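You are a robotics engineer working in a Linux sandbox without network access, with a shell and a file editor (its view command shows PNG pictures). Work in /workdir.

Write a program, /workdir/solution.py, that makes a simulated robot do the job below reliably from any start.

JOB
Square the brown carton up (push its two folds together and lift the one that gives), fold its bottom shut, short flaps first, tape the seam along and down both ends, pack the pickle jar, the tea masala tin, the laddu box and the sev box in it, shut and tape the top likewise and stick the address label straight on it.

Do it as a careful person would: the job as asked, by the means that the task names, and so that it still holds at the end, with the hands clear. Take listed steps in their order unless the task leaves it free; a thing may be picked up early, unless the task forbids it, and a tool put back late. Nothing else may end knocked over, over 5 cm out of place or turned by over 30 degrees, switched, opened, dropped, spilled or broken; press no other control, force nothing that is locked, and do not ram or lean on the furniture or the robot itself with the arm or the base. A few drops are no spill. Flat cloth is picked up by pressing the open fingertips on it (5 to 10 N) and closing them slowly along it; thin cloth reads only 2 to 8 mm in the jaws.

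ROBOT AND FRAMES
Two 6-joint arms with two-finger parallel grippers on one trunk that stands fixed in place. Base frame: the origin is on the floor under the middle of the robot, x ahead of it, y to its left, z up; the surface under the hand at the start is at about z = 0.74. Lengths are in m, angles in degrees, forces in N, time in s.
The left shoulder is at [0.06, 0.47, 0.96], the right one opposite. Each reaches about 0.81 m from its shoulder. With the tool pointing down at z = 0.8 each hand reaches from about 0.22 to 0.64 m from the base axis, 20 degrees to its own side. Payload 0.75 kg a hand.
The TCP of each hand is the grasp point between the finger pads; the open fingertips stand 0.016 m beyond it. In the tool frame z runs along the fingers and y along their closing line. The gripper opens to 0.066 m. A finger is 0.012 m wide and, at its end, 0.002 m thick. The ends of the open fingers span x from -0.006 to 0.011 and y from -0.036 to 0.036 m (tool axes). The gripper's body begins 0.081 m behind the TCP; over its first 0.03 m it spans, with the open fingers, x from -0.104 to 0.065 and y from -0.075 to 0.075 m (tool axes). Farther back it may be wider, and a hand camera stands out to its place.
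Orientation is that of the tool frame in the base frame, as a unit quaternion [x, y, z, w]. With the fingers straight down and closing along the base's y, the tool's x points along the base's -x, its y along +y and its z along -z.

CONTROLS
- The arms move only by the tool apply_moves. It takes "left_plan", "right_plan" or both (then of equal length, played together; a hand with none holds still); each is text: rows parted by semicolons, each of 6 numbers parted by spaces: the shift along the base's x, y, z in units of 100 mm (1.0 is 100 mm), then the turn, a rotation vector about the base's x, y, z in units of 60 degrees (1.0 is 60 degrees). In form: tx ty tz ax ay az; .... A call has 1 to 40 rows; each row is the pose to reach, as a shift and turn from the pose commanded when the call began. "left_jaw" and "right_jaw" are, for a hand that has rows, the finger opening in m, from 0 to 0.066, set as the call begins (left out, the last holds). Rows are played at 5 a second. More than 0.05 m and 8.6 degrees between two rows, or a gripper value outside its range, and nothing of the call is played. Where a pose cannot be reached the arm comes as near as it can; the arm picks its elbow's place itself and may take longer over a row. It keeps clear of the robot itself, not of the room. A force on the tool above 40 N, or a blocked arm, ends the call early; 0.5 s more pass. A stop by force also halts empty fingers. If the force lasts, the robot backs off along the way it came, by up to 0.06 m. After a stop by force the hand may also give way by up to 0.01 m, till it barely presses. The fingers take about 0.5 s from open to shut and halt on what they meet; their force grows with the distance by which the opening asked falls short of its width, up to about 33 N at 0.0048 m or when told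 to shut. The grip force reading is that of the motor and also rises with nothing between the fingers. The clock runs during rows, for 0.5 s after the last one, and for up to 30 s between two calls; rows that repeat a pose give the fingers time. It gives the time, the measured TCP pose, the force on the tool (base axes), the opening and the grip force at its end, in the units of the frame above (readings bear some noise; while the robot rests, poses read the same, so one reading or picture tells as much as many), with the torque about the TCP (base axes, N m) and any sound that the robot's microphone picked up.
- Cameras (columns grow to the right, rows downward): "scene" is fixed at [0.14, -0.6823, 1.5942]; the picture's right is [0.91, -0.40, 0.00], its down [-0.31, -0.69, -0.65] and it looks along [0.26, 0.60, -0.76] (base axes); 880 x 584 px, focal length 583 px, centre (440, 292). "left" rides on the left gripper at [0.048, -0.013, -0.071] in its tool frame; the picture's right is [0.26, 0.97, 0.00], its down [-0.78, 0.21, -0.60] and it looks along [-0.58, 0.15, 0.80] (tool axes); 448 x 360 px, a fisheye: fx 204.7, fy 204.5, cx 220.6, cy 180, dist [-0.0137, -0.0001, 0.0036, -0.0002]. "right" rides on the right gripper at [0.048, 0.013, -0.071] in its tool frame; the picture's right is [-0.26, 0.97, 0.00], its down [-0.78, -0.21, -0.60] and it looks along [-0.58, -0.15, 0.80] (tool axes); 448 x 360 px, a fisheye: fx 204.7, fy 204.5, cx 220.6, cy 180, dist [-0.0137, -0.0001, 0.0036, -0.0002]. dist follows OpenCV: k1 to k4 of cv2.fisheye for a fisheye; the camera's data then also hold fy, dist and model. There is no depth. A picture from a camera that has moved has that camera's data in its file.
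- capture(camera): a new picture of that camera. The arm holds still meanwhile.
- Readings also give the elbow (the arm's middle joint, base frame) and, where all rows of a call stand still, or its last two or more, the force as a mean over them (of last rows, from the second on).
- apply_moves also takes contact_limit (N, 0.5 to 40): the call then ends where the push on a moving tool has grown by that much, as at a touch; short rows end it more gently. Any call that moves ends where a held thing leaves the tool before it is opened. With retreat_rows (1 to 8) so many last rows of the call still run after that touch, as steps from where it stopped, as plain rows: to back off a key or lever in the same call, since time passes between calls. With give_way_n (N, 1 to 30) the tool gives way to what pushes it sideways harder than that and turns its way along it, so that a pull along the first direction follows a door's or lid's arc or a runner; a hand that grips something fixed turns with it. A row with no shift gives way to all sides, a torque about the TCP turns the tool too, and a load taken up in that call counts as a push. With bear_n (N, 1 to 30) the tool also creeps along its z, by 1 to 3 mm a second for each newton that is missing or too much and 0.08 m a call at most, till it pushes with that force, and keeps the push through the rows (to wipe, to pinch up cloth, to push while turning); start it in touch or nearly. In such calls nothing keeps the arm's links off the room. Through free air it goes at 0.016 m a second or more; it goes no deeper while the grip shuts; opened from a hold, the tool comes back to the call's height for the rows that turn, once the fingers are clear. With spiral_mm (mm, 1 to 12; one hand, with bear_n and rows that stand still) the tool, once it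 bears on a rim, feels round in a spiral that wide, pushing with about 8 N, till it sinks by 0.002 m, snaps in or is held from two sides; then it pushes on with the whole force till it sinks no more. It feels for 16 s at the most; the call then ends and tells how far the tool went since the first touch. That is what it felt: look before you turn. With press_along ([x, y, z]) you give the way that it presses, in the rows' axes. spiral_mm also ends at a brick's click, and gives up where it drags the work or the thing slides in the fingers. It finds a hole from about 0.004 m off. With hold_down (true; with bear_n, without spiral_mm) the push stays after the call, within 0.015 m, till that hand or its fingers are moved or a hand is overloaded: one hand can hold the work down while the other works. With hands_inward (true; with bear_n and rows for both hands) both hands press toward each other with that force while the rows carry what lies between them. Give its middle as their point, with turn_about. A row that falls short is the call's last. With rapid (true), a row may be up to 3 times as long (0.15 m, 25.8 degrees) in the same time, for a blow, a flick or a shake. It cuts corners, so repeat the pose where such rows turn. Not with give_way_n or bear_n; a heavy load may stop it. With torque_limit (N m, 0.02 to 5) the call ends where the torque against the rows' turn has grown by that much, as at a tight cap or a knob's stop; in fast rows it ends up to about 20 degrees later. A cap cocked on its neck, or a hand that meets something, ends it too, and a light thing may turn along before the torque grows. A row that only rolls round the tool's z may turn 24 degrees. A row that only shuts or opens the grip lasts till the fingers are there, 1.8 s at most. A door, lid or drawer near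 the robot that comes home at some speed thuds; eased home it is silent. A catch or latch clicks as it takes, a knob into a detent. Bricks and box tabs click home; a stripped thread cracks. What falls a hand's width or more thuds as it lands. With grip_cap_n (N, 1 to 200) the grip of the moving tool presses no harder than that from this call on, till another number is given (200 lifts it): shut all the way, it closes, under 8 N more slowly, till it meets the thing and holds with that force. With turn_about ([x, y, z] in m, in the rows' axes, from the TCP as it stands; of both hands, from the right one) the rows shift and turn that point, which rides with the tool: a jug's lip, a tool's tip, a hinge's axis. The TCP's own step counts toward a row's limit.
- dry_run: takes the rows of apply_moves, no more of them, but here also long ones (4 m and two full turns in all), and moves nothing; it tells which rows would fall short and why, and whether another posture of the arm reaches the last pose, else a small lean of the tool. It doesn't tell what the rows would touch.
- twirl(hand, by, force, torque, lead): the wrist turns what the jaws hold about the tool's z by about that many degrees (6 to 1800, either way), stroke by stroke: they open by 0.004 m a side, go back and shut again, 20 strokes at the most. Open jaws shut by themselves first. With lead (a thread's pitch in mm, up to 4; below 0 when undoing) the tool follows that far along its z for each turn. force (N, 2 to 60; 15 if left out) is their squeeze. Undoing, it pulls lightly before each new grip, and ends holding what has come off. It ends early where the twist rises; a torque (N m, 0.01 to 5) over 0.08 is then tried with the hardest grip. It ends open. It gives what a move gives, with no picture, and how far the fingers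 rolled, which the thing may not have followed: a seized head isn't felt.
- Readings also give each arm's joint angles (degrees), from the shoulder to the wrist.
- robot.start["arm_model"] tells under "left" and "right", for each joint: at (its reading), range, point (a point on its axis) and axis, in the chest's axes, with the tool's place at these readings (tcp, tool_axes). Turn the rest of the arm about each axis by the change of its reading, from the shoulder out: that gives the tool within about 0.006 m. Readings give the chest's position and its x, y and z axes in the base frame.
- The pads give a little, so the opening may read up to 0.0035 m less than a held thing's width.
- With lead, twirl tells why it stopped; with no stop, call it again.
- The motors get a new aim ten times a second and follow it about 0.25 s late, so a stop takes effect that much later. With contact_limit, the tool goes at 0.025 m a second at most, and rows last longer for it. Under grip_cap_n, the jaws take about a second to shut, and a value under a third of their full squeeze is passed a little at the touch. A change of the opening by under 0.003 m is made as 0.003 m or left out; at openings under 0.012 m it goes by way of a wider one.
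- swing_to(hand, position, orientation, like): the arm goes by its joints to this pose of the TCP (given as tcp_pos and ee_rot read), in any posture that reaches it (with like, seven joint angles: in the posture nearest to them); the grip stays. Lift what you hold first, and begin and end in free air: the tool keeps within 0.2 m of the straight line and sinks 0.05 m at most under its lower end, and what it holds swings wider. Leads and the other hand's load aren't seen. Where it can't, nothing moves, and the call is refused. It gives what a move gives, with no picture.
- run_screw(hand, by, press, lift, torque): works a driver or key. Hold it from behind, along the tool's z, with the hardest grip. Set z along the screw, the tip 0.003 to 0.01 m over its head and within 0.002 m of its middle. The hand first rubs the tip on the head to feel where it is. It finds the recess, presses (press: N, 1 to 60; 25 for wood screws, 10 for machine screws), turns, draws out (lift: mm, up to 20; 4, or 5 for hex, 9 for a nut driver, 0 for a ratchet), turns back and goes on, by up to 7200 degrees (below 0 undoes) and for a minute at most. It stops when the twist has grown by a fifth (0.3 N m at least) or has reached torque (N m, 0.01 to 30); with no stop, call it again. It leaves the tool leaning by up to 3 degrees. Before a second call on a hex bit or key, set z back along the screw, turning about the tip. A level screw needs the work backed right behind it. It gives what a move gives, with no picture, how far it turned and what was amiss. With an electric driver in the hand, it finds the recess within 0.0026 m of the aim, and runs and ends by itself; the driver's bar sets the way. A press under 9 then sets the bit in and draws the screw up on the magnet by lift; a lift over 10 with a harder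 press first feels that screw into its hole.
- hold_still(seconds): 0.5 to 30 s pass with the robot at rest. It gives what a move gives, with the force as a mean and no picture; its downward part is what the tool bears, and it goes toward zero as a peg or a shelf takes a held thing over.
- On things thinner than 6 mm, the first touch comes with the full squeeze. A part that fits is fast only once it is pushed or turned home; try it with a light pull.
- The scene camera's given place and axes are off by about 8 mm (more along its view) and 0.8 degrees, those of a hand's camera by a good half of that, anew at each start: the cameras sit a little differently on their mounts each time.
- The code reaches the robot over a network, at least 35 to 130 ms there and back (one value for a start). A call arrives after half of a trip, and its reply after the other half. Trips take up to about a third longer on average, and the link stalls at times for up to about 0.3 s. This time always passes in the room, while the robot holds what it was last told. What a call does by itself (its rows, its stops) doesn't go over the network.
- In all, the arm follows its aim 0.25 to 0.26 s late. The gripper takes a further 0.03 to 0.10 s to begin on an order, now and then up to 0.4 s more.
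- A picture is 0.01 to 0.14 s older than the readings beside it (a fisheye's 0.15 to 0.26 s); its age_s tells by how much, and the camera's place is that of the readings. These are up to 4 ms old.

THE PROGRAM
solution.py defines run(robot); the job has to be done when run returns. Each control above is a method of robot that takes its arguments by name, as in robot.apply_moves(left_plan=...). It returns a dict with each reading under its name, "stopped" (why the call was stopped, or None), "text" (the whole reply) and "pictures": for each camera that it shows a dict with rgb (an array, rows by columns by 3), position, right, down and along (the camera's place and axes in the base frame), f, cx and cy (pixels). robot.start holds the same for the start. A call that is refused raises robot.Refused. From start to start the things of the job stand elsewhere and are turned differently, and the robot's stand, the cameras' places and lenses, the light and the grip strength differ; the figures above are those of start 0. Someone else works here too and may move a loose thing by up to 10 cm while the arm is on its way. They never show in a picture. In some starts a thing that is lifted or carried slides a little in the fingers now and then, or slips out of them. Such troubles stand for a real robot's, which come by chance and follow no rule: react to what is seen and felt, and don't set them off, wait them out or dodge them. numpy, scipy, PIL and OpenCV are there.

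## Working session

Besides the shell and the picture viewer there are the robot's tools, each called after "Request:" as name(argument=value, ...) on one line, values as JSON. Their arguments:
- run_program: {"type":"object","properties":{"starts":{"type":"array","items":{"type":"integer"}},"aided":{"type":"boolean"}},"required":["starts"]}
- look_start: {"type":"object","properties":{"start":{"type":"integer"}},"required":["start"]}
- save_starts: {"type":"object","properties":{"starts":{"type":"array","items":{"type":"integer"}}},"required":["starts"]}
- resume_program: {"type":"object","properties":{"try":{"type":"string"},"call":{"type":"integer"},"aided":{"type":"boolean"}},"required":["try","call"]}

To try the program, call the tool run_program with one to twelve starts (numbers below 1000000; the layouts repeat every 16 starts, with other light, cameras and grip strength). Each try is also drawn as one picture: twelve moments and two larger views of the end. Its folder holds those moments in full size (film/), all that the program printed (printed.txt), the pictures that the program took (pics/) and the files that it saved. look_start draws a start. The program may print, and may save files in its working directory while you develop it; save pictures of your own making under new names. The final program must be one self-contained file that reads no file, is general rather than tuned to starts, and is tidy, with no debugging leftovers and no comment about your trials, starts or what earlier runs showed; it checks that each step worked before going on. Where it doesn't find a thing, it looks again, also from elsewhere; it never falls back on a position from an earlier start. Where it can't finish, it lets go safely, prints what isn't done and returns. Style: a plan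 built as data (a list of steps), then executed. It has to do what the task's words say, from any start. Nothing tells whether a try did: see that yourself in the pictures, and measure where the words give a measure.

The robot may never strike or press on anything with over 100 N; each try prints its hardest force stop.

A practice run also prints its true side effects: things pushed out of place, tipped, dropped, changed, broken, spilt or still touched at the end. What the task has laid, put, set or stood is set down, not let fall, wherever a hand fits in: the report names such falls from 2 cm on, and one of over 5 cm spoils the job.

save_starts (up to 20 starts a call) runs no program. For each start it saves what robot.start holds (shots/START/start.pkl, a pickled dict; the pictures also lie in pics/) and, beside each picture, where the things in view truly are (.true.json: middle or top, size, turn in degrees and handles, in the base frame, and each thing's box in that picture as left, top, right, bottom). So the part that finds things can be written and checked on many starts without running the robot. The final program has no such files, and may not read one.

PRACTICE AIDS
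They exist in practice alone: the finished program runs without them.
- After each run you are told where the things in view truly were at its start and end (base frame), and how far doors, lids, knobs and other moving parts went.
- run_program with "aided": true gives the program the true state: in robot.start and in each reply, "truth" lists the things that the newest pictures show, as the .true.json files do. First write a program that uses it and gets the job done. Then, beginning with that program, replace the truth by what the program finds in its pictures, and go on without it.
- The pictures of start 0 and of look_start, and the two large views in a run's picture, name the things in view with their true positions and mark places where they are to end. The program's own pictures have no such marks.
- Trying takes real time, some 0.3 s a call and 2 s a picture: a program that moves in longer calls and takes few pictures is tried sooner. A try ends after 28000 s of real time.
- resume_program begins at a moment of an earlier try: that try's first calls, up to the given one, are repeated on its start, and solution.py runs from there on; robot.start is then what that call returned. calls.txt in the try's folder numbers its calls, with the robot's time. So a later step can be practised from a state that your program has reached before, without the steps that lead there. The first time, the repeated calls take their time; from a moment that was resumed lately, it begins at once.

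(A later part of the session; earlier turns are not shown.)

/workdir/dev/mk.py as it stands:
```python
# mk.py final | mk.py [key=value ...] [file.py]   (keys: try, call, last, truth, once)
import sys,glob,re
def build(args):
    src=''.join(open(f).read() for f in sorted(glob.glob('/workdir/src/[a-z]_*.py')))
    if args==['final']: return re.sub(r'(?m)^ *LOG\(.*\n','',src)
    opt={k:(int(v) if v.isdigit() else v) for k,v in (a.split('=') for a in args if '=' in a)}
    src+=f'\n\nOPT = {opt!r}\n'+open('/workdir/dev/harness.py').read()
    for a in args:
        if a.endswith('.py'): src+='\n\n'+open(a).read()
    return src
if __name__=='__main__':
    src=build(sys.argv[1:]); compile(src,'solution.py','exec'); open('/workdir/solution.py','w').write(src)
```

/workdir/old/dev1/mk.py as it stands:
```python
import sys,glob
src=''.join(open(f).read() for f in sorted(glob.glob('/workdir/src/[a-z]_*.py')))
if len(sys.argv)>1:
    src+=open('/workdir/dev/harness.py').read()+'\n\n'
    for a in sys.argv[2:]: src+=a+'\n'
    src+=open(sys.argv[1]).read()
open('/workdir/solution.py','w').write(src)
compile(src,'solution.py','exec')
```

```bash
cd /workdir; cat src/c_rig.py
```

```text
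def friction_band(q):
    """How far each joint's order must lead its angle, in degrees, to move it backward and forward."""
    lever = (np.linalg.norm(UPPER_ARM) * np.sin(np.radians(q[1] + 11.2)) + FOREARM * np.sin(np.radians(q[1] + q[2]))) / 0.55
    half = vec(0.25, 0.4 + 1.0 * lever, 0.55, 0.22, 0.3, 0.2)
    middle = vec(0, -0.6 * lever, 0, 0, 0, 0)
    return middle - half, middle + half


AMPLE, CRAMPED = 0.02, -0.008

# A part of a hand's way: its poses, the opening of its jaws, the things its fingers may meet and those left out of account.
Leg = namedtuple("Leg", "poses width touch ignore", defaults=[(), ()])


class Rig:
    """Moves the two arms along paths given in true coordinates, and takes pictures."""

    def __init__(self, robot):
        self.robot = robot
        self.state = robot.start
        self.errors = {hand: ArmErrors(hand) for hand in HANDS}
        self.aim, self.wish, self.lead = {}, {}, {hand: np.zeros(6) for hand in HANDS}
        self.load = {hand: np.zeros((0, 4)) for hand in HANDS}
        self.solids = {"table": [block((0.7, 0, TABLE - 0.1), (1.04, 2.0, 0.2))],
                       "trunk": [block((-0.1, 0, 0.63), (0.55, 1.4, 0.41))],
                       "leaflet": [block((0.1, 0, 0.15), (0.2, 0.5, 0.34)).placed(Pose((0.61, 0, TABLE), turn(Y, 30)))]}
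        for hand in HANDS:
            self.sync(hand)

    def read(self, hand):
        return Pose(self.state[hand + "_tcp_pos"], Rotation.from_quat(self.state[hand + "_ee_rot"]).as_matrix())

    def joints(self, hand):
        return np.delete(np.array(self.state[hand + "_joint angles"], float), 2)

    def width(self, hand):
        return self.state[hand + "_width"]

    def force(self, hand):
        return np.array(self.state[hand + "_ft_force"], float)

    def pose(self, hand):
        """Where the tool truly is."""
        return self.errors[hand].true_pose(self.read(hand), self.joints(hand))

    def true_joints(self, hand):
        return self.wish[hand] + self.errors[hand].values[:6]

    def goal(self, hand):
        """Where the tool was last told to be."""
        return chain(hand, self.true_joints(hand))[2]

    def sync(self, hand):
        """Takes the arm's present place as the one it was told, so that the next move makes up for the rest."""
        self.wish[hand] = joints_for(hand, self.read(hand))[0]
        self.aim[hand] = chain(hand, self.wish[hand] + self.lead[hand])[2]

    def move(self, left=None, right=None, speed=0.12, spin=35.0, jaws=None, rest=0, by_joints=False, free=True,
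             **options):
        """Takes the hands through waypoints in step with each other.

        free names the hands that end in free air (True: all that move)."""
        ways = {hand: [way] if isinstance(way, Pose) else list(way)
                for hand, way in zip(HANDS, (left, right)) if way is not None}
        free = list(ways) if free is True else free or ()
        for hand in jaws or ():
            ways.setdefault(hand, [self.goal(hand)])
        count = max(len(way) for way in ways.values())
        ways = {hand: [self.goal(hand)] + way + [way[-1]] * (count - len(way)) for hand, way in ways.items()}
        rows = self._orders(self._paced(ways, min(speed / 5, 0.04), min(spin / 5, 7.0), by_joints))
        rows += [rows[-1]] * rest
        options.update({hand + "_jaw": float(np.clip(width, 0, 0.066)) for hand, width in (jaws or {}).items()})
        size = int(np.ceil(len(rows) / np.ceil(len(rows) / 40)))
        for first in range(0, len(rows), size):
            self._play(rows[first:first + size], options)
        LOG('   mv', self.robot.n, *[(h[0], (self.goal(h).to(self.pose(h)) * np.repeat([1000, 57.3], 3)).round(0).astype(int).tolist(), self.force(h).round(0).astype(int).tolist()) for h in ways])
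        for hand in free:
            self.sync(hand)

    def wait(self, seconds):
        self.state = self.robot.hold_still(seconds=seconds)

    def balls(self, hand, angles=None, width=None):
        """The balls that cover an arm and its load at each of a series of true joint angles."""
        angles = [self.true_joints(hand)] if angles is None else angles
        on_tool = np.r_[self.load[hand], hand_balls(hand, self.width(hand) if width is None else width)]
        return np.array([arm_balls(hand, q, on_tool) for q in angles])

    def gaps(self, balls, touch=(), ignore=()):
        """For each set of balls, its least gap to the things in the room. Fingers and load may touch some of them."""
        least = np.full(len(balls), 1.0)
        for name, solids in self.solids.items():
            part = balls[:, -BEHIND_FINGERS:] if name in touch else balls
            for solid in solids if name not in ignore else ():
                least = np.minimum(least, (solid.distance(part[..., :3]) - part[..., 3]).min(1))
        return least

    def leeway(self, hand, angles):
        """How many degrees true joint angles, and their readings, keep from the joints' limits."""
        both = np.array([angles, angles - self.errors[hand].values[:6]])
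        return min((both - JOINT_RANGE[:, 0]).min(), (JOINT_RANGE[:, 1] - both).min())

    def ease(self, hand, poses):
        """The joint angles along poses, and how far they keep from all limits, reckoned as a length."""
        angles, spare = (np.array(part) for part in zip(*(joints_for(hand, pose) for pose in poses)))
        limits = min(self.leeway(hand, angles) - 2, angles[:, 4].min() - 15, 60 - np.abs(np.diff(angles, axis=0)).max(initial=0))
        return angles, min(0.6 * (spare.min() - 0.004), 0.002 * limits)

    def sweep(self, hand, leg):
        return self.balls(hand, self.ease(hand, leg.poses)[0], leg.width)

    def room(self, hand, legs, beside=None):
        """The least gap that an arm keeps along legs: to things, to its own limits and to the balls beside it."""
        least = AMPLE
        for leg in legs:
            angles, slack = self.ease(hand, leg.poses)
            if slack < 0:
                return slack - 0.1
            balls = self.balls(hand, angles, leg.width)
            least = min(least, slack, self.gaps(balls, leg.touch, leg.ignore).min())
            if beside is not None:
                least = min(least, apart(balls[:, None], beside).min() - 0.012)
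        return least - 0.002 * np.abs(angles[:, [3, 5]]).max() / 90

    def ranked(self, hand, options, legs, cost=None, beside=None):
        """A hand's options with their worth, best first. legs(hand, *option) gives the way that one stands for."""
        worths = [self.room(hand, legs(hand, *option), beside) - (cost(*option) if cost else 0) for option in options]
        return [(worths[i], options[i]) for i in np.argsort(worths)[::-1]]

    def choose(self, hand, options, legs, cost=None, beside=None):
        """The option that leaves a hand most room, beside the other arm as it stands or as given."""
        beside = self.balls(other(hand)) if beside is None else beside
        worth, option = self.ranked(hand, list(options), legs, cost, beside)[0]
        LOG('  choose', caller(), hand, round(worth, 4), option, explain(self, hand, legs(hand, *option), beside))
        if worth + (cost(*option) if cost else 0) < CRAMPED:
            raise Failure(f"the {hand} hand has no room")
        return option

    def best_pair(self, options, legs, cost=None):
        """The most room that both hands can have, also between them on their last legs, and the options that give it."""
        options = options if isinstance(options, dict) else dict.fromkeys(HANDS, list(options))
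        best = [[(worth, option, self.sweep(hand, legs(hand, *option)[-1]))
                 for worth, option in self.ranked(hand, list(options[hand]), legs, cost)[:30]] for hand in HANDS]

        def least(a, b):
            return min(a[0], b[0], apart(a[2], b[2]).min() - 0.012)
        pair = max(product(*best), key=lambda pair: least(*pair) + 0.1 * (pair[0][0] + pair[1][0]))
        LOG('  choose', caller(), round(least(*pair), 4), [(round(p[0], 4), p[1], explain(self, h, legs(h, *p[1]))) for h, p in zip(HANDS, pair)])
        return least(*pair), {hand: choice[1] for hand, choice in zip(HANDS, pair)}

    def choose_pair(self, options, legs, cost=None):
        room, pair = self.best_pair(options, legs, cost)
        if room < CRAMPED:
            raise Failure("the hands have no room")
        return pair

    def back_off(self, *hands):
        """Takes hands a short way out of what they are at: backward and upward, as far as there is room for that."""
        def legs(hand, *direction):
            return [Leg([self.goal(hand).shifted(distance * unit(direction)) for distance in (0.02, 0.045)], self.width(hand))]
        ways = {}
        for hand in hands:
            usual = unit(Z - self.goal(hand).R[:, 2])
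            directions = [tuple(usual)] + [way for way in product((-1, 0, 1), (-1, 0, 1), (0, 0.5, 1.5)) if any(way)]
            best = self.ranked(hand, directions, legs, lambda *way: -0.01 * unit(way) @ usual, self.balls(other(hand)))[0][1]
            ways[hand] = legs(hand, *best)[0].poses[-1]
        self.move(**ways, speed=0.1)

    def travel(self, left=None, right=None, jaws=None, speed=0.25, spin=42.0, rest=0):
        """Takes the hands through free air to poses, round whatever stands in the way."""
        targets = {hand: pose for hand, pose in zip(HANDS, (left, right)) if pose is not None}
        widths = {hand: (jaws or {}).get(hand, self.width(hand)) for hand in HANDS}
        ends = {hand: (self.true_joints(hand), joints_for(hand, targets[hand])[0] if hand in targets
                       else self.true_joints(hand)) for hand in HANDS}
        for margin in (0.022, 0.01):
            for routes in self._routes(ends, widths, margin):
                LOG('  narrow route') if margin < 0.02 else None
                ways = {hand: [chain(hand, q)[2] for q in routes[hand][1:]] for hand in targets}
                return self.move(**ways, jaws=jaws, speed=speed * min(1, 60 * margin), spin=spin, rest=rest, by_joints=True)
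        raise Failure("there is no free way for the " + " and ".join(targets) + " arm")

    def _routes(self, ends, widths, margin):
        """Series of joint angles from start to end for both arms that keep clear of everything."""
        dice = np.random.default_rng(0)

        def sweep(hand, route):
            share = np.linspace(0, 1, 13)[:, None]
            return self.balls(hand, np.concatenate([a + share * (b - a) for a, b in zip(route, route[1:])]), widths[hand])

        def clear(gaps, *sweeps):
            strides = sum(np.linalg.norm(np.diff(balls[:, -BEHIND_FINGERS - 1], axis=0), axis=1) for balls in sweeps)
            gain = 5.5 * margin * np.r_[0, np.cumsum(strides)]
            first, last = (min(0.7 * gap, gap - 0.003) for gap in gaps[[0, -1]])
            return (gaps >= np.minimum(np.minimum(first + gain, last + gain[-1] - gain), margin)).all()

        def gaps(hand, balls):
            housing = np.array([(*shoulder(hand) - drop * Z, 0.085) for drop in (0, 0.05, 0.1)])
            return np.minimum(self.gaps(balls), apart(balls[:, :len(self.load[hand])], housing))

        def detours(hand):
            def wrist(q):
                return (chain(hand, q)[0][3] - shoulder(hand)) * (1, 1, 0)
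            start, end = ends[hand]
            farthest = max(0.47, *(np.linalg.norm(wrist(q)) for q in ends[hand])) if len(self.load[hand]) else np.inf
            yield [start, start + (end - start) / 3, end + (start - end) / 3, end]
            if np.abs(end - start).max() > 1.0:
                for size in np.linspace(0.03, 0.25, 150):
                    vias, outward = [], dice.uniform(0, 1.5) * (dice.random() < 0.3)
                    for q, far in ((start, end), (end, start)):
                        pose = chain(hand, q + dice.uniform(0, 0.3) * (far - q) * dice.integers(2))[2]
                        shift = dice.normal(size=3) * 0.4 + Z * dice.random() + outward * unit(wrist(q))
                        angles, slack = self.ease(hand, [pose.shifted(size * shift).ahead(-size * dice.random())])
                        vias += [angles[0]] if slack > 0.016 and np.linalg.norm(wrist(angles[0])) < farthest else []
                    if len(vias) == 2:
                        yield [start, *vias, end]

        found = {hand: [] for hand in HANDS}
        sources = {hand: detours(hand) for hand in HANDS}
        for _ in range(150):
            for hand in HANDS:
                route = next(sources[hand], None)
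                balls = None if route is None else sweep(hand, route)
                if route is not None and clear(gaps(hand, balls), balls):
                    found[hand].append((route, balls))
                    for partner, others in found[other(hand)][:6]:
                        if clear(apart(balls, others) - 0.015, balls, others):
                            yield {hand: route, other(hand): partner}

    def _paced(self, ways, stride, swing, by_joints):
        """True joint angles at even paces along the ways. An arm that begins at a limit may move away from it."""
        dense = {hand: [way[0]] for hand, way in ways.items()}
        least_spare = {hand: min(0.001, joints_for(hand, way[0])[1] - 0.001) for hand, way in ways.items()}
        least_leeway = {hand: min(0.0, self.leeway(hand, self.true_joints(hand)) - 0.3) for hand in ways}
        for hand, way in ways.items():
            q = self.true_joints(hand)
            for b in way[1:]:
                start, q = q, joints_for(hand, b)[0]
                parts = np.linspace(0, 1, 25)[1:] if by_joints else [1.0]
                dense[hand] += [chain(hand, start + t * (q - start))[2] if t < 1 else b for t in parts]
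        costs = np.max([[max(a.gap(b)[0] / stride, a.gap(b)[1] / swing, 1e-6) for a, b in zip(way, way[1:])]
                        for way in dense.values()], axis=0)
        clock = np.r_[0, np.cumsum(costs)]
        ticks = np.linspace(0, clock[-1], int(np.ceil(clock[-1])) + 1)[1:]
        paces = {hand: [self.true_joints(hand)] for hand in ways}
        for place in np.interp(ticks, clock, np.arange(len(clock))):
            for hand, way in dense.items():
                i = min(int(place), len(way) - 2)
                pose = way[i].nudged((place - i) * way[i].to(way[i + 1]))
                q, spare = joints_for(hand, pose)
                leap = np.abs(q - paces[hand][-1]).max()
                if spare < least_spare[hand] or self.leeway(hand, q) < least_leeway[hand] or leap > 45:
                    LOG('   path', hand, q.round(0), round(spare, 4))
                    raise Failure(f"the {hand} arm can't follow its path")
                paces[hand].append(q)
        return paces

    def _orders(self, paces):
        """Rows of (pose to order, angles wished, lead), with each joint led by what its friction takes."""
        rows = [{hand: (self.aim[hand], self.wish[hand], self.lead[hand]) for hand in paces}]
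        for k in range(1, len(next(iter(paces.values())))):
            row = {}
            for hand, angles in paces.items():
                wish = angles[k] - self.errors[hand].values[:6]
                lead = np.clip(rows[-1][hand][2] + 4 * (angles[k] - angles[k - 1]), *friction_band(wish))
                row[hand] = (chain(hand, wish + lead)[2], wish, lead)
            last = rows[-1]
            parts = int(np.max([np.array(last[hand][0].gap(row[hand][0])) / (0.048, 8.3) for hand in row])) + 1
            rows += [{hand: (last[hand][0].nudged(t * last[hand][0].to(row[hand][0])), *row[hand][1:]) for hand in row}
                     for t in np.arange(1, parts + 1) / parts]
        return rows[1:]

    def _play(self, rows, options):
        """Plays rows, and goes on after those that fall only a little short."""
        scale, shortfall = np.repeat([10.0, 3 / np.pi], 3), 0.0
        while rows:
            plans = {hand + "_plan": ";".join(" ".join(f"{v:.5f}" for v in self.aim[hand].to(row[hand][0]) * scale)
                                              for row in rows) for hand in rows[0]}
            self.state = self.robot.apply_moves(**plans, **options)
            short = re.search(r"out of reach.*?row (\d+).*?short by ([\d.]+) m", self.state["text"])
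            LOG('   short', self.robot.n, len(rows), short[0][46:]) if short else None
            played, shortfall = (int(short[1]), shortfall + float(short[2])) if short else (len(rows), shortfall)
            stopped = self.state["stopped"] or ("out of reach" if shortfall > 0.025 else None)
            for hand, last in rows[played - 1].items():
                self.aim[hand], self.wish[hand], self.lead[hand] = last
                if stopped:
                    self.lead[hand] = np.zeros(6)
                    self.sync(hand)
            if stopped:
                raise (Slipped if "left the tool" in stopped else Failure)("a move was " + stopped.split(";")[0])
            rows = rows[played:]

    def view(self, camera):
        view = View(self.robot.capture(camera=camera)["pictures"][camera])
        if camera in HANDS:
            view.read, view.joints = view.pose, self.joints(camera)
            view.pose = self.errors[camera].true_camera(view.read, view.joints)
        for hand in HANDS:
            q = self.joints(hand) + self.errors[hand].values[:6]
            view.hide(arm_balls(hand, q, hand_balls(hand, self.width(hand))) + (0, 0, 0, 0.004))
        return view
```

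```bash
cd /workdir; cat dev/dry.py | head -70; sed -n 1,60p dev/off.py; grep -n "no free way" runs/0[89]*/log.txt | cut -c1-200
```

```text
# dry.py STEP[,STEP] RUNGLOB : kinematic dry run of steps from saved states (moves succeed, pictures show what is expected)
from off import *
import time, multiprocessing as mp
def prepare(job, out):
    def move(left=None,right=None,jaws=None,speed=0.12,spin=35.0,by_joints=False,**k):
        ways={h:[w] if isinstance(w,Pose) else list(w) for h,w in zip(HANDS,(left,right)) if w is not None}
        for h,w in (jaws or {}).items(): job.state[h+'_width']=max(w,0.022 if h=='right' and 'tape' in job.tag else 0.045 if h=='left' and 'pack' in job.tag else 0.003)
        if not ways: return
        n=max(map(len,ways.values())); ways={h:[job.goal(h)]+w+[w[-1]]*(n-len(w)) for h,w in ways.items()}
        paces=job._paced(ways,0.04,7.0,by_joints)
        for h in paces:
            job.wish[h]=paces[h][-1]-job.errors[h].values[:6]
            if len(job.load[h]):
                b=job.balls(h,paces[h])[:,:len(job.load[h])]
                d=apart(b,np.array([(*shoulder(h)-z*Z,0.085) for z in (0,.05,.1)])).min()
                if d<0.03: out.append('sh%.0f/%d'%(d*1000,len(paces[h])))
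    job.move=move; job.pose=job.goal; job.wait=lambda s:None; job.view=lambda c:None; job.sync=lambda h:None
    job.find=job.confirm=lambda n:job.places[n]; job.mind_carton=lambda:None; job.confirm_carton=lambda *h:None
    job.look=lambda *g:(job.note_carton(g[0]) if g else None) or job.carton
    job.robot=type('R',(),dict(n=0))
G.update(gun_in_hand=lambda job:job.held['right'][1],bare_spots=lambda job:[],find_thing=lambda v,n,near=None,r=0:(near,1.0))
def work(a):
    d,idx=a; job=stepstate(d,idx)
    if job is None: return None
    for k,v in dict(fold_level=0,fold_offset=0,guesses=[],attempt=int(os.environ.get('ATTEMPT',0))).items(): setattr(job,k,v)
    out=[]; prepare(job,out); job.tag=PLAN[idx][0]; t0=time.time()
    G['LOG']=lambda *a: out.append(a[0].strip()) if 'narrow' in str(a[0]) else None
    seen=[]; G['label_on_carton']=lambda job:(label_spots(job.carton)[0] if seen or idx!=26 else seen.append(1))
    try: PLAN[idx][1](job,*PLAN[idx][2:])
    except Exception as e: out.append(repr(e))
    return '%s L%d step %d %.0fs %s'%(d[-11:],int(d.split('start')[1])%16,idx,time.time()-t0,out)
if __name__=='__main__':
    ds=sorted(d for g in sys.argv[2:] for d in glob.glob('/workdir/runs/'+g))
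    with mp.Pool(2) as p:
        for r in p.imap(work,[(d,int(i)) for i in sys.argv[1].split(',') for d in ds]):
            if r: print(r,flush=True)
from util import *
import mk
G={'__name__':'x'}; exec(mk.build([]),G); G['LOG']=lambda *a:None; globals().update({k:v for k,v in G.items() if not k.startswith('__')})
def state(run,n):
    job=G['_live'](pickle.load(open(rundir(run)+f'/state_{n}.pkl','rb')))['job']; job.state={h+'_width':0.066 for h in HANDS}; return job
def fakejob(n):
    job=G['_live'](pickle.load(open(f'/workdir/tmp/fake/{n}/job.pkl','rb')))['job']; job.state={h+'_width':0.066 for h in HANDS}; return job
def logged(run):
    f=open(rundir(run)+'/log.pkl','rb'); out={}
    while True:
        try: e=pickle.load(f)
        except EOFError: return out
        out[e['n']]=e
def contacts(job,hand,k=4):
    q=job.joints(hand)+job.errors[hand].values[:6]; b=job.balls(hand,[q])[0]; out=[]
    for name,solids in job.solids.items():
        for s in solids:
            d=s.distance(b[:,:3])-b[:,3]; out.append((round(d.min()*1000),name,int(d.argmin())))
    return sorted(out)[:k]
def stepstate(d,idx):
    import re
    m=re.search(r'^== %d .*?\[(\d+)\]'%idx,open(d+'/log.txt').read(),re.M) if os.path.exists(d+'/log.txt') else None
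    if not m or not os.path.exists(d+f'/state_{m[1]}.pkl'): return None
    job=G['_live'](pickle.load(open(d+f'/state_{m[1]}.pkl','rb')))['job']; job.state={h+'_width':0.066 for h in HANDS}; return job
runs/083_start3/log.txt:395:!! [273] attempt 0 Failure('there is no free way for the left arm') [('pack', 2288), ('travel', 540)]
runs/093_start214/log.txt:483:!! [342] attempt 0 Failure('there is no free way for the left arm') [('pack', 2380), ('travel', 540)]
runs/093_start214/log.txt:509:!! [364] attempt 1 Failure('there is no free way for the left arm') [('pack', 2380), ('travel', 540)]
runs/093_start214/log.txt:535:!! [386] attempt 2 Failure('there is no free way for the left arm') [('pack', 2380), ('travel', 540)]
```

```bash
cd /workdir; cat src/l_tape.py
```

```text
# ---------------------------------------------------------------- taping

# The gun's frame lies on its roller's axis, x toward its nose. In the hand its nose sinks till its tail finds a rest.
GUN_GRIP = tool(vec(-0.19, 0.034, -0.004), turn(Y, -48) @ -Z, -Y)
SUNK_GRIP = GUN_GRIP.turned(Y, -5).shifted(-0.003 * Z)
GUN_ROLL = vec(-0.11, 0.06, 0)
GUN_BALLS = np.array([(0, 0, z, 0.014) for z in (-0.014, 0.014)] + [(-0.037, 0.005, z, 0.022) for z in (-0.008, 0.008)]
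                     + [(-0.11 + 0.028 * c, 0.06 + 0.028 * s, 0, 0.031) for c, s in map(cos_sin, range(0, 360, 60))]
                     + [(x, 0.005, -0.015, 0.018) for x in (-0.07, -0.1, -0.13, -0.16)]
                     + [(x, 0.034, 0, 0.017) for x in (-0.18, -0.215, -0.25, -0.284)])

# Where the roller is sent, along the seam and above the hinges, and the gun's lean. What lies inside the carton gives the push.
TO_FIRST_END = ((0.14, -0.042, -12),)
UP_FIRST_END = ((0.12, -0.042, -12), (0.078, -0.042, -12), (0.078, -0.049, -12), (0.078, 0.0, -12), (0.122, -0.008, -10))
ONTO_SEAM = ((0.128, 0.034, -3), (0.092, 0.034, 3), (0.092, -0.008, 4), (0.088, 0.03, 4), (0.066, 0.03, 5), (0.064, -0.008, 5),
             (0.04, -0.008, 6))
ALONG_SEAM = ((0.0, -0.008, 8), (-0.05, -0.009, 10), (-0.1, -0.009, 12))
ROUND_LAST_EDGE = ((-0.1, 0.026, 20), (-0.12, 0.026, 45), (-0.138, 0.018, 60), (-0.135, -0.011, 65), (-0.106, -0.011, 65),
                   (-0.096, 0.005, 65), (-0.135, -0.002, 65))
DOWN_LAST_END = ((-0.135, -0.02, 65), (-0.096, -0.02, 65), (-0.096, -0.042, 65))
CUT = ((-0.098, -0.045, 52), (-0.098, -0.048, 42), (-0.1, -0.05, 34), (-0.15, -0.05, 42))
FARTHEST_STOPS = TO_FIRST_END + ONTO_SEAM[::6] + ALONG_SEAM[2:] + ROUND_LAST_EDGE[1:3] + DOWN_LAST_END[::2] + CUT[2:]

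# How far the carton may slide along the base's x, and turn, while its flaps are folded.
DRIFTS = ((0.006, -1), (0.014, 4))


def gun_way(carton, stops, grip):
    poses = []
    for x, z, lean in stops:
        nose = turn(Y, -lean) @ -Z
        poses.append(carton.top @ Pose((x, 0, z), np.column_stack([nose, np.cross(-Y, nose), -Y])) @ grip)
    return poses


def taping_leg(carton):
    return Leg(gun_way(carton, FARTHEST_STOPS, SUNK_GRIP), 0.022, ignore=PANELS + (GUN,))


def pressing(carton, x, y, heights, *form):
    """A hand's way down onto a point of the carton's top."""
    return [tips_at(carton.top @ vec(x, y, z), attitude(*form)) for z in heights]


def lift_to_spare(pose):
    """How far the right shoulder is from giving way under the arm and the gun, reckoned as a length."""
    weights = np.array([pose.ahead(-HAND_LENGTH).p, pose @ (SUNK_GRIP.inv() @ GUN_ROLL)])
    return 0.6 * (0.528 - np.linalg.norm((weights - shoulder("right"))[:, :2], axis=1) @ (0.64, 0.36))


def room_with_gun(job, legs):
    job.load["right"], load = carried(SUNK_GRIP, GUN_BALLS), job.load["right"]
    room = job.room("right", legs)
    job.load["right"] = load
    return min(room, *(lift_to_spare(pose) for leg in legs for pose in leg.poses))


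def drawn_gun(job, place):
    """The room that the hand has at the gun's handle, and the place to which its jaws turn the gun for that."""
    def legs(hand, yaw):
        return [Leg([place.turned(Z, yaw, place @ GUN_ROLL) @ GUN_GRIP], 0.062, ignore=(GUN, "table"))]
    room, (yaw,) = job.ranked("right", [(yaw,) for yaw in range(-10, 11, 5)], legs, lambda yaw: 5e-4 * abs(yaw))[0]
    return room, place.turned(Z, yaw, place @ GUN_ROLL)


def gun_leg(place):
    """The hand's way as it lays the gun down at a place."""
    return Leg([(place @ GUN_GRIP).shifted(0.07 * Z), place @ GUN_GRIP], 0.062, ignore=(GUN, "table"))


def station(job):
    """Where the gun can best be led over the carton's seam and down both ends: the room for that, and the carton there."""
    def legs(carton):
        return [taping_leg(carton.but(x=carton.x + shift, yaw=carton.yaw + yaw)) for shift, yaw in DRIFTS]

    def roughly(carton):
        lift = min(lift_to_spare(pose) for leg in legs(carton) for pose in leg.poses)
        reach = job.ease("left", [pinch(carton.but(lift=0.015), "left", 30, 1, -0.015)])[1]
        return min(job.carton_room(carton) + 0.008, lift, reach + 0.006, 0.013)

    def room(carton):
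        with job.supposing(carton):
            at_gun = drawn_gun(job, job.places[GUN])[0] + 0.005 if GUN in job.solids else AMPLE
            return min(roughly(carton), at_gun, room_with_gun(job, legs(carton)))
    places = product(np.arange(0.36, 0.44, 0.01), np.arange(-0.16, -0.04, 0.01), range(-41, -28, 3))
    cartons = sorted((job.carton.but(x=x, y=y, yaw=yaw, left=0.0, right=0.0) for x, y, yaw in places), key=roughly)[-100:]
    best = max(cartons, key=lambda carton: room(carton) + 0.02 * (carton.y - carton.x))
    LOG('  station', np.round(best[:3], 3), round(room(best), 4), 'rough', round(roughly(best), 4), 'lift', round(min(lift_to_spare(pose) for leg in legs(best) for pose in leg.poses), 4))
    return room(best), best


def spare_spot(job):
    """A place on the bare table, as near as may be, where the gun can lie for the while."""
    top = find_table_top(job.scan("right"))
    place = job.places[GUN]

    def worth(spot):
        on_table = min(cv2.pointPolygonTest(top, point[:2].tolist(), True) for point in spot @ GUN_BALLS[:, :3])
        room = min(on_table, job.gaps(carried(spot.inv(), GUN_BALLS)[None], ignore=(GUN, "table"))[0])
        return (min(room, room_with_gun(job, [gun_leg(spot)])) if room > 0.005 else room - 0.1) - np.dot(spot.gap(place), (0.008, 5e-5))
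    spot = max((flat_pose(x, y, yaw, place.p[2]) @ Pose(-GUN_ROLL) for x, y, yaw in product(
        np.arange(0.42, 0.72, 0.02), np.arange(-0.62, -0.24, 0.01), range(-30, 31, 10))), key=worth)
    LOG('  spare', (spot @ GUN_ROLL).round(3), round(heading(spot.R[:, 0])), round(worth(spot), 4), 'from', (place @ GUN_ROLL).round(3), 'top', top.min(0).round(2), top.max(0).round(2))
    return spot if worth(spot) > 0 else None


def clear_station(job):
    """Lays the gun aside for the while, if it lies where the carton has to stand for taping."""
    room = station(job)[0]
    if room > 0.008:
        return
    solids = job.solids.pop(GUN)
    room_without, carton = station(job)
    job.solids[GUN] = solids
    if room_without > room + 0.003:
        with job.supposing(job.carton, carton):
            spot = spare_spot(job)
        if spot:
            take_gun(job)
            job.gun_home, job.gun_rest = job.gun_home or job.gun_rest, spot
            put_gun_back(job)


def return_gun(job):
    """Brings the gun back if it was laid aside, once the carton is out of its way."""
    if job.gun_home:
        balls = np.r_[carried(job.gun_home.inv(), GUN_BALLS), job.sweep("right", gun_leg(job.gun_home))[-1]][None]
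        make_room(job, lambda: job.gaps(balls, ignore=set(job.solids) - set(PANELS))[0] - 0.008)
        job.gun_rest = job.gun_home
        put_gun_back(job)


def bring_to_tape(job):
    if job.attempt == 2:
        raise_flaps(job, "left", "right")
    carry(job, station(job)[1])


def drag_gun(job):
    """Drags the gun, by whatever grip of its handle there is room for, to where the hand has room for the usual one."""
    start = job.places[GUN]

    def way(end):
        return [start.nudged(share * start.to(end)) for share in np.linspace(0, 1, 5)]

    def worth(end):
        gap = job.gaps(np.array([carried(place.inv(), GUN_BALLS) for place in way(end)]), ignore=(GUN, "table"))
        room = min(gap[-1], gap.min() - min(gap[0], 0) + 0.008, job.room("right", [gun_leg(end)]), 0.012)
        return room - np.dot(start.gap(end), (0.03, 5e-5)) - np.dot(end.gap(job.gun_rest or start), (0.06, 2e-4))
    ends = [flat_pose(start.p[0] + x, start.p[1] + y, yaw, start.p[2])
            for x, y, yaw in product(np.arange(-0.06, 0.151, 0.03), np.arange(-0.12, 0.061, 0.03), range(-30, 31, 15))]
    places = way(max(ends + [job.gun_rest or start], key=worth))

    def legs(hand, along, tilt, flip):
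        grips = [place @ tool(vec(along, *GUN_GRIP.p[1:]), turn(Y, -tilt) @ -Z, Y * flip) for place in places]
        return [Leg([grips[0].ahead(-0.055), *grips, grips[-1].ahead(-0.055)], 0.055, ignore=(GUN, "table"))]
    grips = legs("right", *job.choose("right", product((-0.205, -0.235), range(-20, 41, 10), (1, -1)), legs))[0].poses
    LOG('  drag', start.p.round(3), round(heading(start.R[:, 0])), places[-1].p.round(3), round(heading(places[-1].R[:, 0])))
    job.travel(right=grips[0], jaws={"right": 0.055}, rest=2)
    job.move(right=grips[1], speed=0.05, rest=1)
    job.move(jaws={"right": 0.0}, rest=5, free=False)
    job.move(right=grips[2:-1], speed=0.05, spin=20, rest=1, free=False)
    job.move(jaws={"right": 0.055}, rest=3)
    job.note_thing(GUN, places[-1])
    job.move(right=grips[-1], speed=0.08)


def take_gun(job):
    if drawn_gun(job, job.find(GUN))[0] < CRAMPED:
        drag_gun(job)
        job.find(GUN)
    found = job.places[GUN]
    room, place = drawn_gun(job, found)
    LOG('  draw', round(room, 4), round(place.gap(found)[1]))
    if room < CRAMPED:
        raise Failure("the hand has no room at the gun")
    job.travel(right=(place @ GUN_GRIP).shifted(0.07 * Z), jaws={"right": 0.062}, rest=2)
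    place = job.confirm(GUN) @ found.inv() @ place
    grip = place @ GUN_GRIP
    job.move(right=grip.shifted(0.03 * Z), rest=1)
    job.move(right=grip, speed=0.05, rest=1)
    job.move(jaws={"right": 0.0}, rest=5, free=False)
    if not 0.017 < job.width("right") < 0.027:
        raise Failure("the gun's handle was missed")
    job.gun_rest = job.gun_rest or place
    job.note_held("right", GUN, SUNK_GRIP, GUN_BALLS)
    job.move(right=grip.shifted(0.07 * Z), speed=0.06, rest=2)


def gun_in_hand(job):
    """The tool's pose in the frame of the gun that it holds, as its camera shows it."""
    expected = job.pose("right") @ job.held["right"][1].inv()
    pose, quality = find_held(job.view("right"), GUN, expected, GUN_GRIP.p, vec(0.008, 0.002, 0.006, 0.02, 0.06, 0.01))
    if job.width("right") < 0.015:
        raise Failure("the gun has slipped out of the hand")
    if quality > 0.4:
        job.note_held("right", GUN, pose.inv() @ job.pose("right"), GUN_BALLS)
    LOG('  grip', (GUN_GRIP.to(job.held["right"][1]) * np.repeat([1000, 57.3], 3)).round(1), round(quality, 2), job.width("right"))
    return job.held["right"][1]


def put_gun_back(job):
    """Lays the gun where it is to rest, and takes it up again if it comes to lie elsewhere."""
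    home = job.gun_rest
    for _ in range(3):
        if not job.holds(GUN):
            take_gun(job)
        job.travel(right=(home @ GUN_GRIP).shifted(0.06 * Z), speed=0.15, spin=30, rest=2)
        grip = home @ Pose((gun_in_hand(job).p[0], *GUN_GRIP.p[1:]), GUN_GRIP.R)
        job.move(right=grip.shifted(0.03 * Z), speed=0.05, rest=1)
        with suppress(Slipped):
            job.move(right=grip, speed=0.025, rest=1, free=False)
        job.move(jaws={"right": 0.055}, rest=3)
        job.note_let_go("right")
        job.move(right=grip.shifted(0.08 * Z), rest=2)
        place, quality = find_thing([job.view("right")], GUN, home)
        job.note_thing(GUN, place if quality > 0.4 else job.find(GUN))
        place = job.places[GUN]
        if np.linalg.norm(place @ GUN_ROLL - home @ GUN_ROLL) < 0.02 and place.gap(home)[1] < 10:
            job.gun_rest = None
            return
    raise Failure("the gun won't lie where it is put")


def tape_seam(job):
    """Lays one strip up one end, along the seam and down the other end, while the left hand holds the carton."""
    def room():
        leg = taping_leg(job.carton)
        return min(room_with_gun(job, [leg]) + 0.006, min(map(lift_to_spare, leg.poses)) - 0.003 * min(job.attempt, 2))
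    keep_post(job, room)
    carton = job.carton
    shut = carton.shut()

    def lead(stops, free=False):
        job.move(right=gun_way(carton, stops, job.held["right"][1]), speed=0.05, spin=20, rest=1, free=free)

    def sweep(stops):
        return job.sweep("right", Leg(gun_way(carton, stops, job.held["right"][1]), 0.022))
    take_gun(job)
    job.travel(right=gun_way(carton, TO_FIRST_END, gun_in_hand(job))[0], speed=0.15, spin=30, rest=2)
    gun_in_hand(job)

    def hold(hand, x, *form):
        return [Leg(pressing(carton, x, 0, (0.075, 0.03, 0.0), *form), 0.066, PANELS, FLAPS)]
    forms = attitudes(-carton.top.R[:, 0], (20, 30, 40, 50), [0], (0, 180))
    x, *form = job.choose("left", [(x, *form) for x in (-0.01, -0.03) for form in forms], hold,
                          beside=sweep(UP_FIRST_END[-2:] + ONTO_SEAM))
    holding = pressing(carton, x, 0, (0.075, 0.03, -0.014), *form)
    job.travel(left=holding[0], jaws={"left": 0.066}, rest=1)
    job.move(left=holding[1:], speed=0.05, rest=1, free=False)
    job.note_carton(shut)
    lead(TO_FIRST_END, free=True)
    lead(UP_FIRST_END)
    lead(ONTO_SEAM)

    def anchor(hand, x, *form):
        down = pressing(carton, x, 0.052, [0.006], *form)[0]
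        return [Leg([down.ahead(-0.05), down], 0.04, PANELS)]
    forms = product(carton.yaw + np.arange(60, 121, 15), (25, 35, 45, 55), [0], (0, 180))
    x, *form = job.choose("left", [(x, *form) for form in forms for x in (-0.04, 0.0, 0.04)], anchor,
                          beside=sweep(ONTO_SEAM[-1:] + ALONG_SEAM + ROUND_LAST_EDGE[1::2] + CUT[2:3]))
    anchoring = anchor("left", x, *form)[0].poses
    job.move(left=holding[1], speed=0.06)
    job.travel(left=anchoring[0], jaws={"left": 0.04}, speed=0.15)
    job.move(left=[anchoring[1].shifted(0.006 * Z), anchoring[1].shifted(-0.016 * Z)], speed=0.05, rest=1, free=False)
    for stops in (ALONG_SEAM, ROUND_LAST_EDGE, DOWN_LAST_END, CUT):
        lead(stops)
    job.move(left=anchoring[::-1], speed=0.06)
    job.park("left")
    job.back_off("right")
    put_gun_back(job)
    job.look(shut)
    bare = bare_spots(job)
    if len(bare) > min(job.attempt, 2) or any(abs(spot) < 0.15 for spot in bare):
        job.note_carton(carton.but(x=job.carton.x, y=job.carton.y, yaw=job.carton.yaw))
        raise Failure("the tape has gaps")


def tape_contrast(view, carton, spot):
    """How clearly a picture shows tape at a distance from the seam's middle; NaN if it doesn't show the spot."""
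    down = max(abs(spot) - LENGTH / 2 - BOARD, 0)
    middle = carton.top @ vec(spot - np.sign(spot) * down, 0, BOARD / 2 - down)
    along, across, up = carton.top.R.T
    along, normal = (up, np.sign(spot) * along) if down else (along, up)
    offsets = np.array([(-0.038, -0.032), (-0.016, -0.01), (0.01, 0.016), (0.032, 0.038)])
    pixels = view.project(middle + offsets[..., None, None] * across + np.outer((-0.003, 0, 0.003), along))
    if unit(view.pose.p - middle) @ normal < 0.3 or not view.shows(pixels).all():
        return np.nan
    red, _, blue = (sample(view.rgb[..., i].astype(float), pixels).mean((1, 2)) for i in range(3))
    if blue[[0, 3]].max() > 215:
        return np.nan
    changes = [min(values[1] - values[0], values[2] - values[3]) for values in (np.log(red / (blue + 1)), np.log(blue + 1))]
    return max(changes)


def bare_spots(job):
    """The places along the seam and down the ends where pictures show card and none shows tape."""
    carton = job.carton
    views = job.views + [job.peek(hand, carton.top @ vec(end * 0.109, 0, -0.02), carton.yaw + swing, 38, 0.2)
                         for hand, end, swing in (("left", -1, -15), ("right", 1, 140))]
    half = np.r_[np.arange(0.009, 0.1, 0.018), 0.121, 0.139, 0.158]
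    contrasts = {spot: np.fmax.reduce([tape_contrast(view, carton, spot) for view in views]) for spot in np.r_[-half[::-1], half]}
    LOG('  tape', np.round(list(contrasts.values()), 2))
    return [spot for spot, contrast in contrasts.items() if contrast < 0.06]
```

```bash
cd /workdir; grep -E "^  tape|^== (8|24) |gaps" runs/093_*/log.txt | sed 's/runs.093_start//' | cut -c1-250; cd dev; python3 dry.py 16 '093_start214'
```

```text
202/log.txt:== 8 tape the bottom [168] sim 356 real 597
202/log.txt:  tape [0.66 0.66 0.7  0.59 0.59 0.59 0.58 0.55 0.53 0.5  0.53 0.54 0.57 0.6  0.61 0.35 0.36 0.37]
202/log.txt:== 24 tape the top [385] sim 916 real 1923
202/log.txt:  tape [0.52 0.54 0.59 0.58 0.59 0.59 0.57 0.58 0.54 0.53 0.5  0.52 0.56 0.58 0.59 0.56 0.55 0.51]
205/log.txt:== 8 tape the bottom [157] sim 318 real 590
205/log.txt:  tape [0.59 0.62 0.66 0.61 0.62 0.61 0.58 0.53 0.49 0.54 0.57 0.6  0.62 0.62 0.64 0.43 0.54 0.4 ]
205/log.txt:== 24 tape the top [373] sim 859 real 1960
205/log.txt:  tape [0.43 0.47 0.53 0.6  0.6  0.6  0.59 0.59 0.59 0.56 0.53 0.57 0.62 0.62 0.48 0.59 0.57 0.55]
207/log.txt:== 8 tape the bottom [144] sim 298 real 534
207/log.txt:  tape [0.69 0.7  0.73 0.58 0.59 0.58 0.58 0.56 0.6  0.63 0.62 0.61 0.62 0.24 0.35 0.36 0.33 0.24]
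207/log.txt:== 24 tape the top [360] sim 849 real 1892
207/log.txt:  tape [0.59 0.6  0.64 0.63 0.59 0.58 0.56 0.54 0.55 0.58 0.62 0.64 0.65 0.66 0.43 0.44 0.4  0.43]
208/log.txt:== 8 tape the bottom [149] sim 296 real 527
208/log.txt:  tape [0.68 0.69 0.72 0.56 0.54 0.52 0.48 0.51 0.55 0.58 0.58 0.61 0.35 0.42 0.38 0.41 0.39 0.39]
208/log.txt:== 24 tape the top [367] sim 852 real 1871
208/log.txt:  tape [0.61 0.61 0.59 0.52 0.54 0.49 0.46 0.44 0.5  0.53 0.56 0.57 0.59 0.59 0.32 0.54 0.54 0.54]
209/log.txt:== 8 tape the bottom [154] sim 308 real 586
209/log.txt:  tape [0.67 0.7  0.69 0.63 0.63 0.63 0.62 0.63 0.63 0.64 0.64 0.62 0.62 0.62 0.28 0.29 0.28 0.28]
209/log.txt:== 24 tape the top [370] sim 863 real 1958
209/log.txt:  tape [ 0.62  0.03 -0.    0.57  0.56  0.59  0.6   0.61  0.61  0.62  0.64  0.65  0.64  0.64  0.71  0.45  0.45  0.43]
209/log.txt:!! [410] attempt 0 Failure('the tape has gaps') [('tape_seam', 2278)]
209/log.txt:  tape [0.6  0.61 0.63 0.57 0.55 0.59 0.59 0.6  0.61 0.61 0.62 0.64 0.62 0.62 0.7  0.47 0.45 0.43]
211/log.txt:== 8 tape the bottom [124] sim 250 real 438
211/log.txt:  tape [0.67 0.69 0.68 0.62 0.58 0.58 0.58 0.58 0.46 0.43 0.41 0.38 0.3  0.32 0.52 0.45 0.45 0.43]
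211/log.txt:== 24 tape the top [340] sim 799 real 1782
211/log.txt:  tape [0.58 0.01 0.   0.64 0.58 0.58 0.55 0.56 0.48 0.41 0.41 0.37 0.25 0.27 0.43 0.46 0.44 0.44]
211/log.txt:!! [380] attempt 0 Failure('the tape has gaps') [('tape_seam', 2278)]
211/log.txt:  tape [0.58 0.01 0.01 0.65 0.59 0.58 0.55 0.55 0.49 0.42 0.42 0.39 0.24 0.28 0.45 0.44 0.43 0.43]
211/log.txt:!! [428] attempt 1 Failure('the tape has gaps') [('tape_seam', 2278)]
211/log.txt:  tape [0.6  0.64 0.63 0.64 0.6  0.56 0.57 0.56 0.49 0.42 0.42 0.39 0.26 0.28 0.42 0.47 0.46 0.44]
212/log.txt:== 8 tape the bottom [165] sim 354 real 654
212/log.txt:  tape [0.69 0.69 0.71 0.64 0.61 0.6  0.57 0.53 0.5  0.47 0.45 0.42 0.33 0.44 0.51 0.45 0.44 0.26]
212/log.txt:== 24 tape the top [417] sim 991 real 2055
212/log.txt:  tape [0.55 0.57 0.6  0.64 0.6  0.58 0.54 0.5  0.49 0.47 0.46 0.43 0.32 0.44 0.61 0.43 0.42 0.39]
213/log.txt:== 8 tape the bottom [155] sim 334 real 570
213/log.txt:  tape [0.72 0.75 0.76 0.53 0.46 0.5  0.52 0.53 0.52 0.52 0.48 0.47 0.44 0.38 0.58 0.43 0.43 0.43]
213/log.txt:== 24 tape the top [371] sim 895 real 1919
213/log.txt:  tape [0.63 0.65 0.66 0.53 0.5  0.56 0.57 0.54 0.53 0.5  0.49 0.46 0.43 0.48 0.6  0.47 0.47 0.46]
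214/log.txt:== 8 tape the bottom [197] sim 388 real 636
214/log.txt:  tape [0.72 0.75 0.76 0.56 0.52 0.51 0.53 0.56 0.55 0.48 0.4  0.42 0.46 0.48 0.32 0.36 0.36 0.17]
214/log.txt:== 24 tape the top [499] sim 1109 real 2185
214/log.txt:  tape [ 0.54 -0.    0.62  0.61  0.57  0.56  0.53  0.55  0.54  0.49  0.42  0.44  0.48  0.52  0.59  0.39  0.38  0.39]
214/log.txt:!! [539] attempt 0 Failure('the tape has gaps') [('tape_seam', 2278)]
214/log.txt:  tape [0.55 0.57 0.6  0.6  0.56 0.53 0.52 0.53 0.53 0.46 0.42 0.45 0.47 0.5  0.59 0.39 0.4  0.41]
217/log.txt:== 8 tape the bottom [145] sim 281 real 500
217/log.txt:  tape [0.64 0.66 0.67 0.49 0.52 0.53 0.54 0.51 0.5  0.47 0.46 0.44 0.43 0.51 0.73 0.49 0.47 0.47]
217/log.txt:== 24 tape the top [361] sim 822 real 1846
217/log.txt:  tape [0.49 0.52 0.56 0.49 0.52 0.54 0.53 0.51 0.48 0.46 0.45 0.43 0.47 0.53 0.38 0.51 0.5  0.55]
219/log.txt:== 8 tape the bottom [134] sim 279 real 504
219/log.txt:  tape [0.6  0.6  0.61 0.55 0.5  0.5  0.48 0.49 0.5  0.47 0.48 0.45 0.45 0.44 0.29 0.28 0.32 0.36]
219/log.txt:== 24 tape the top [350] sim 845 real 1874
219/log.txt:  tape [0.51 0.51 0.53 0.51 0.52 0.51 0.48 0.46 0.46 0.43 0.47 0.52 0.46 0.47 0.43 0.56 0.54 0.5 ]
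74/log.txt:== 8 tape the bottom [137] sim 276 real 532
74/log.txt:  tape [0.65 0.66 0.7  0.47 0.51 0.52 0.53 0.49 0.43 0.42 0.41 0.46 0.52 0.52 0.45 0.3  0.29 0.3 ]
74/log.txt:== 24 tape the top [367] sim 856 real 1850
74/log.txt:  tape [0.55 0.56 0.62 0.5  0.55 0.53 0.49 0.49 0.55 0.55 0.53 0.55 0.58 0.59 0.52 0.43 0.41 0.43]
93_start214 L6 step 16 0s ["Failure('there is no free way for the left arm')"]
```

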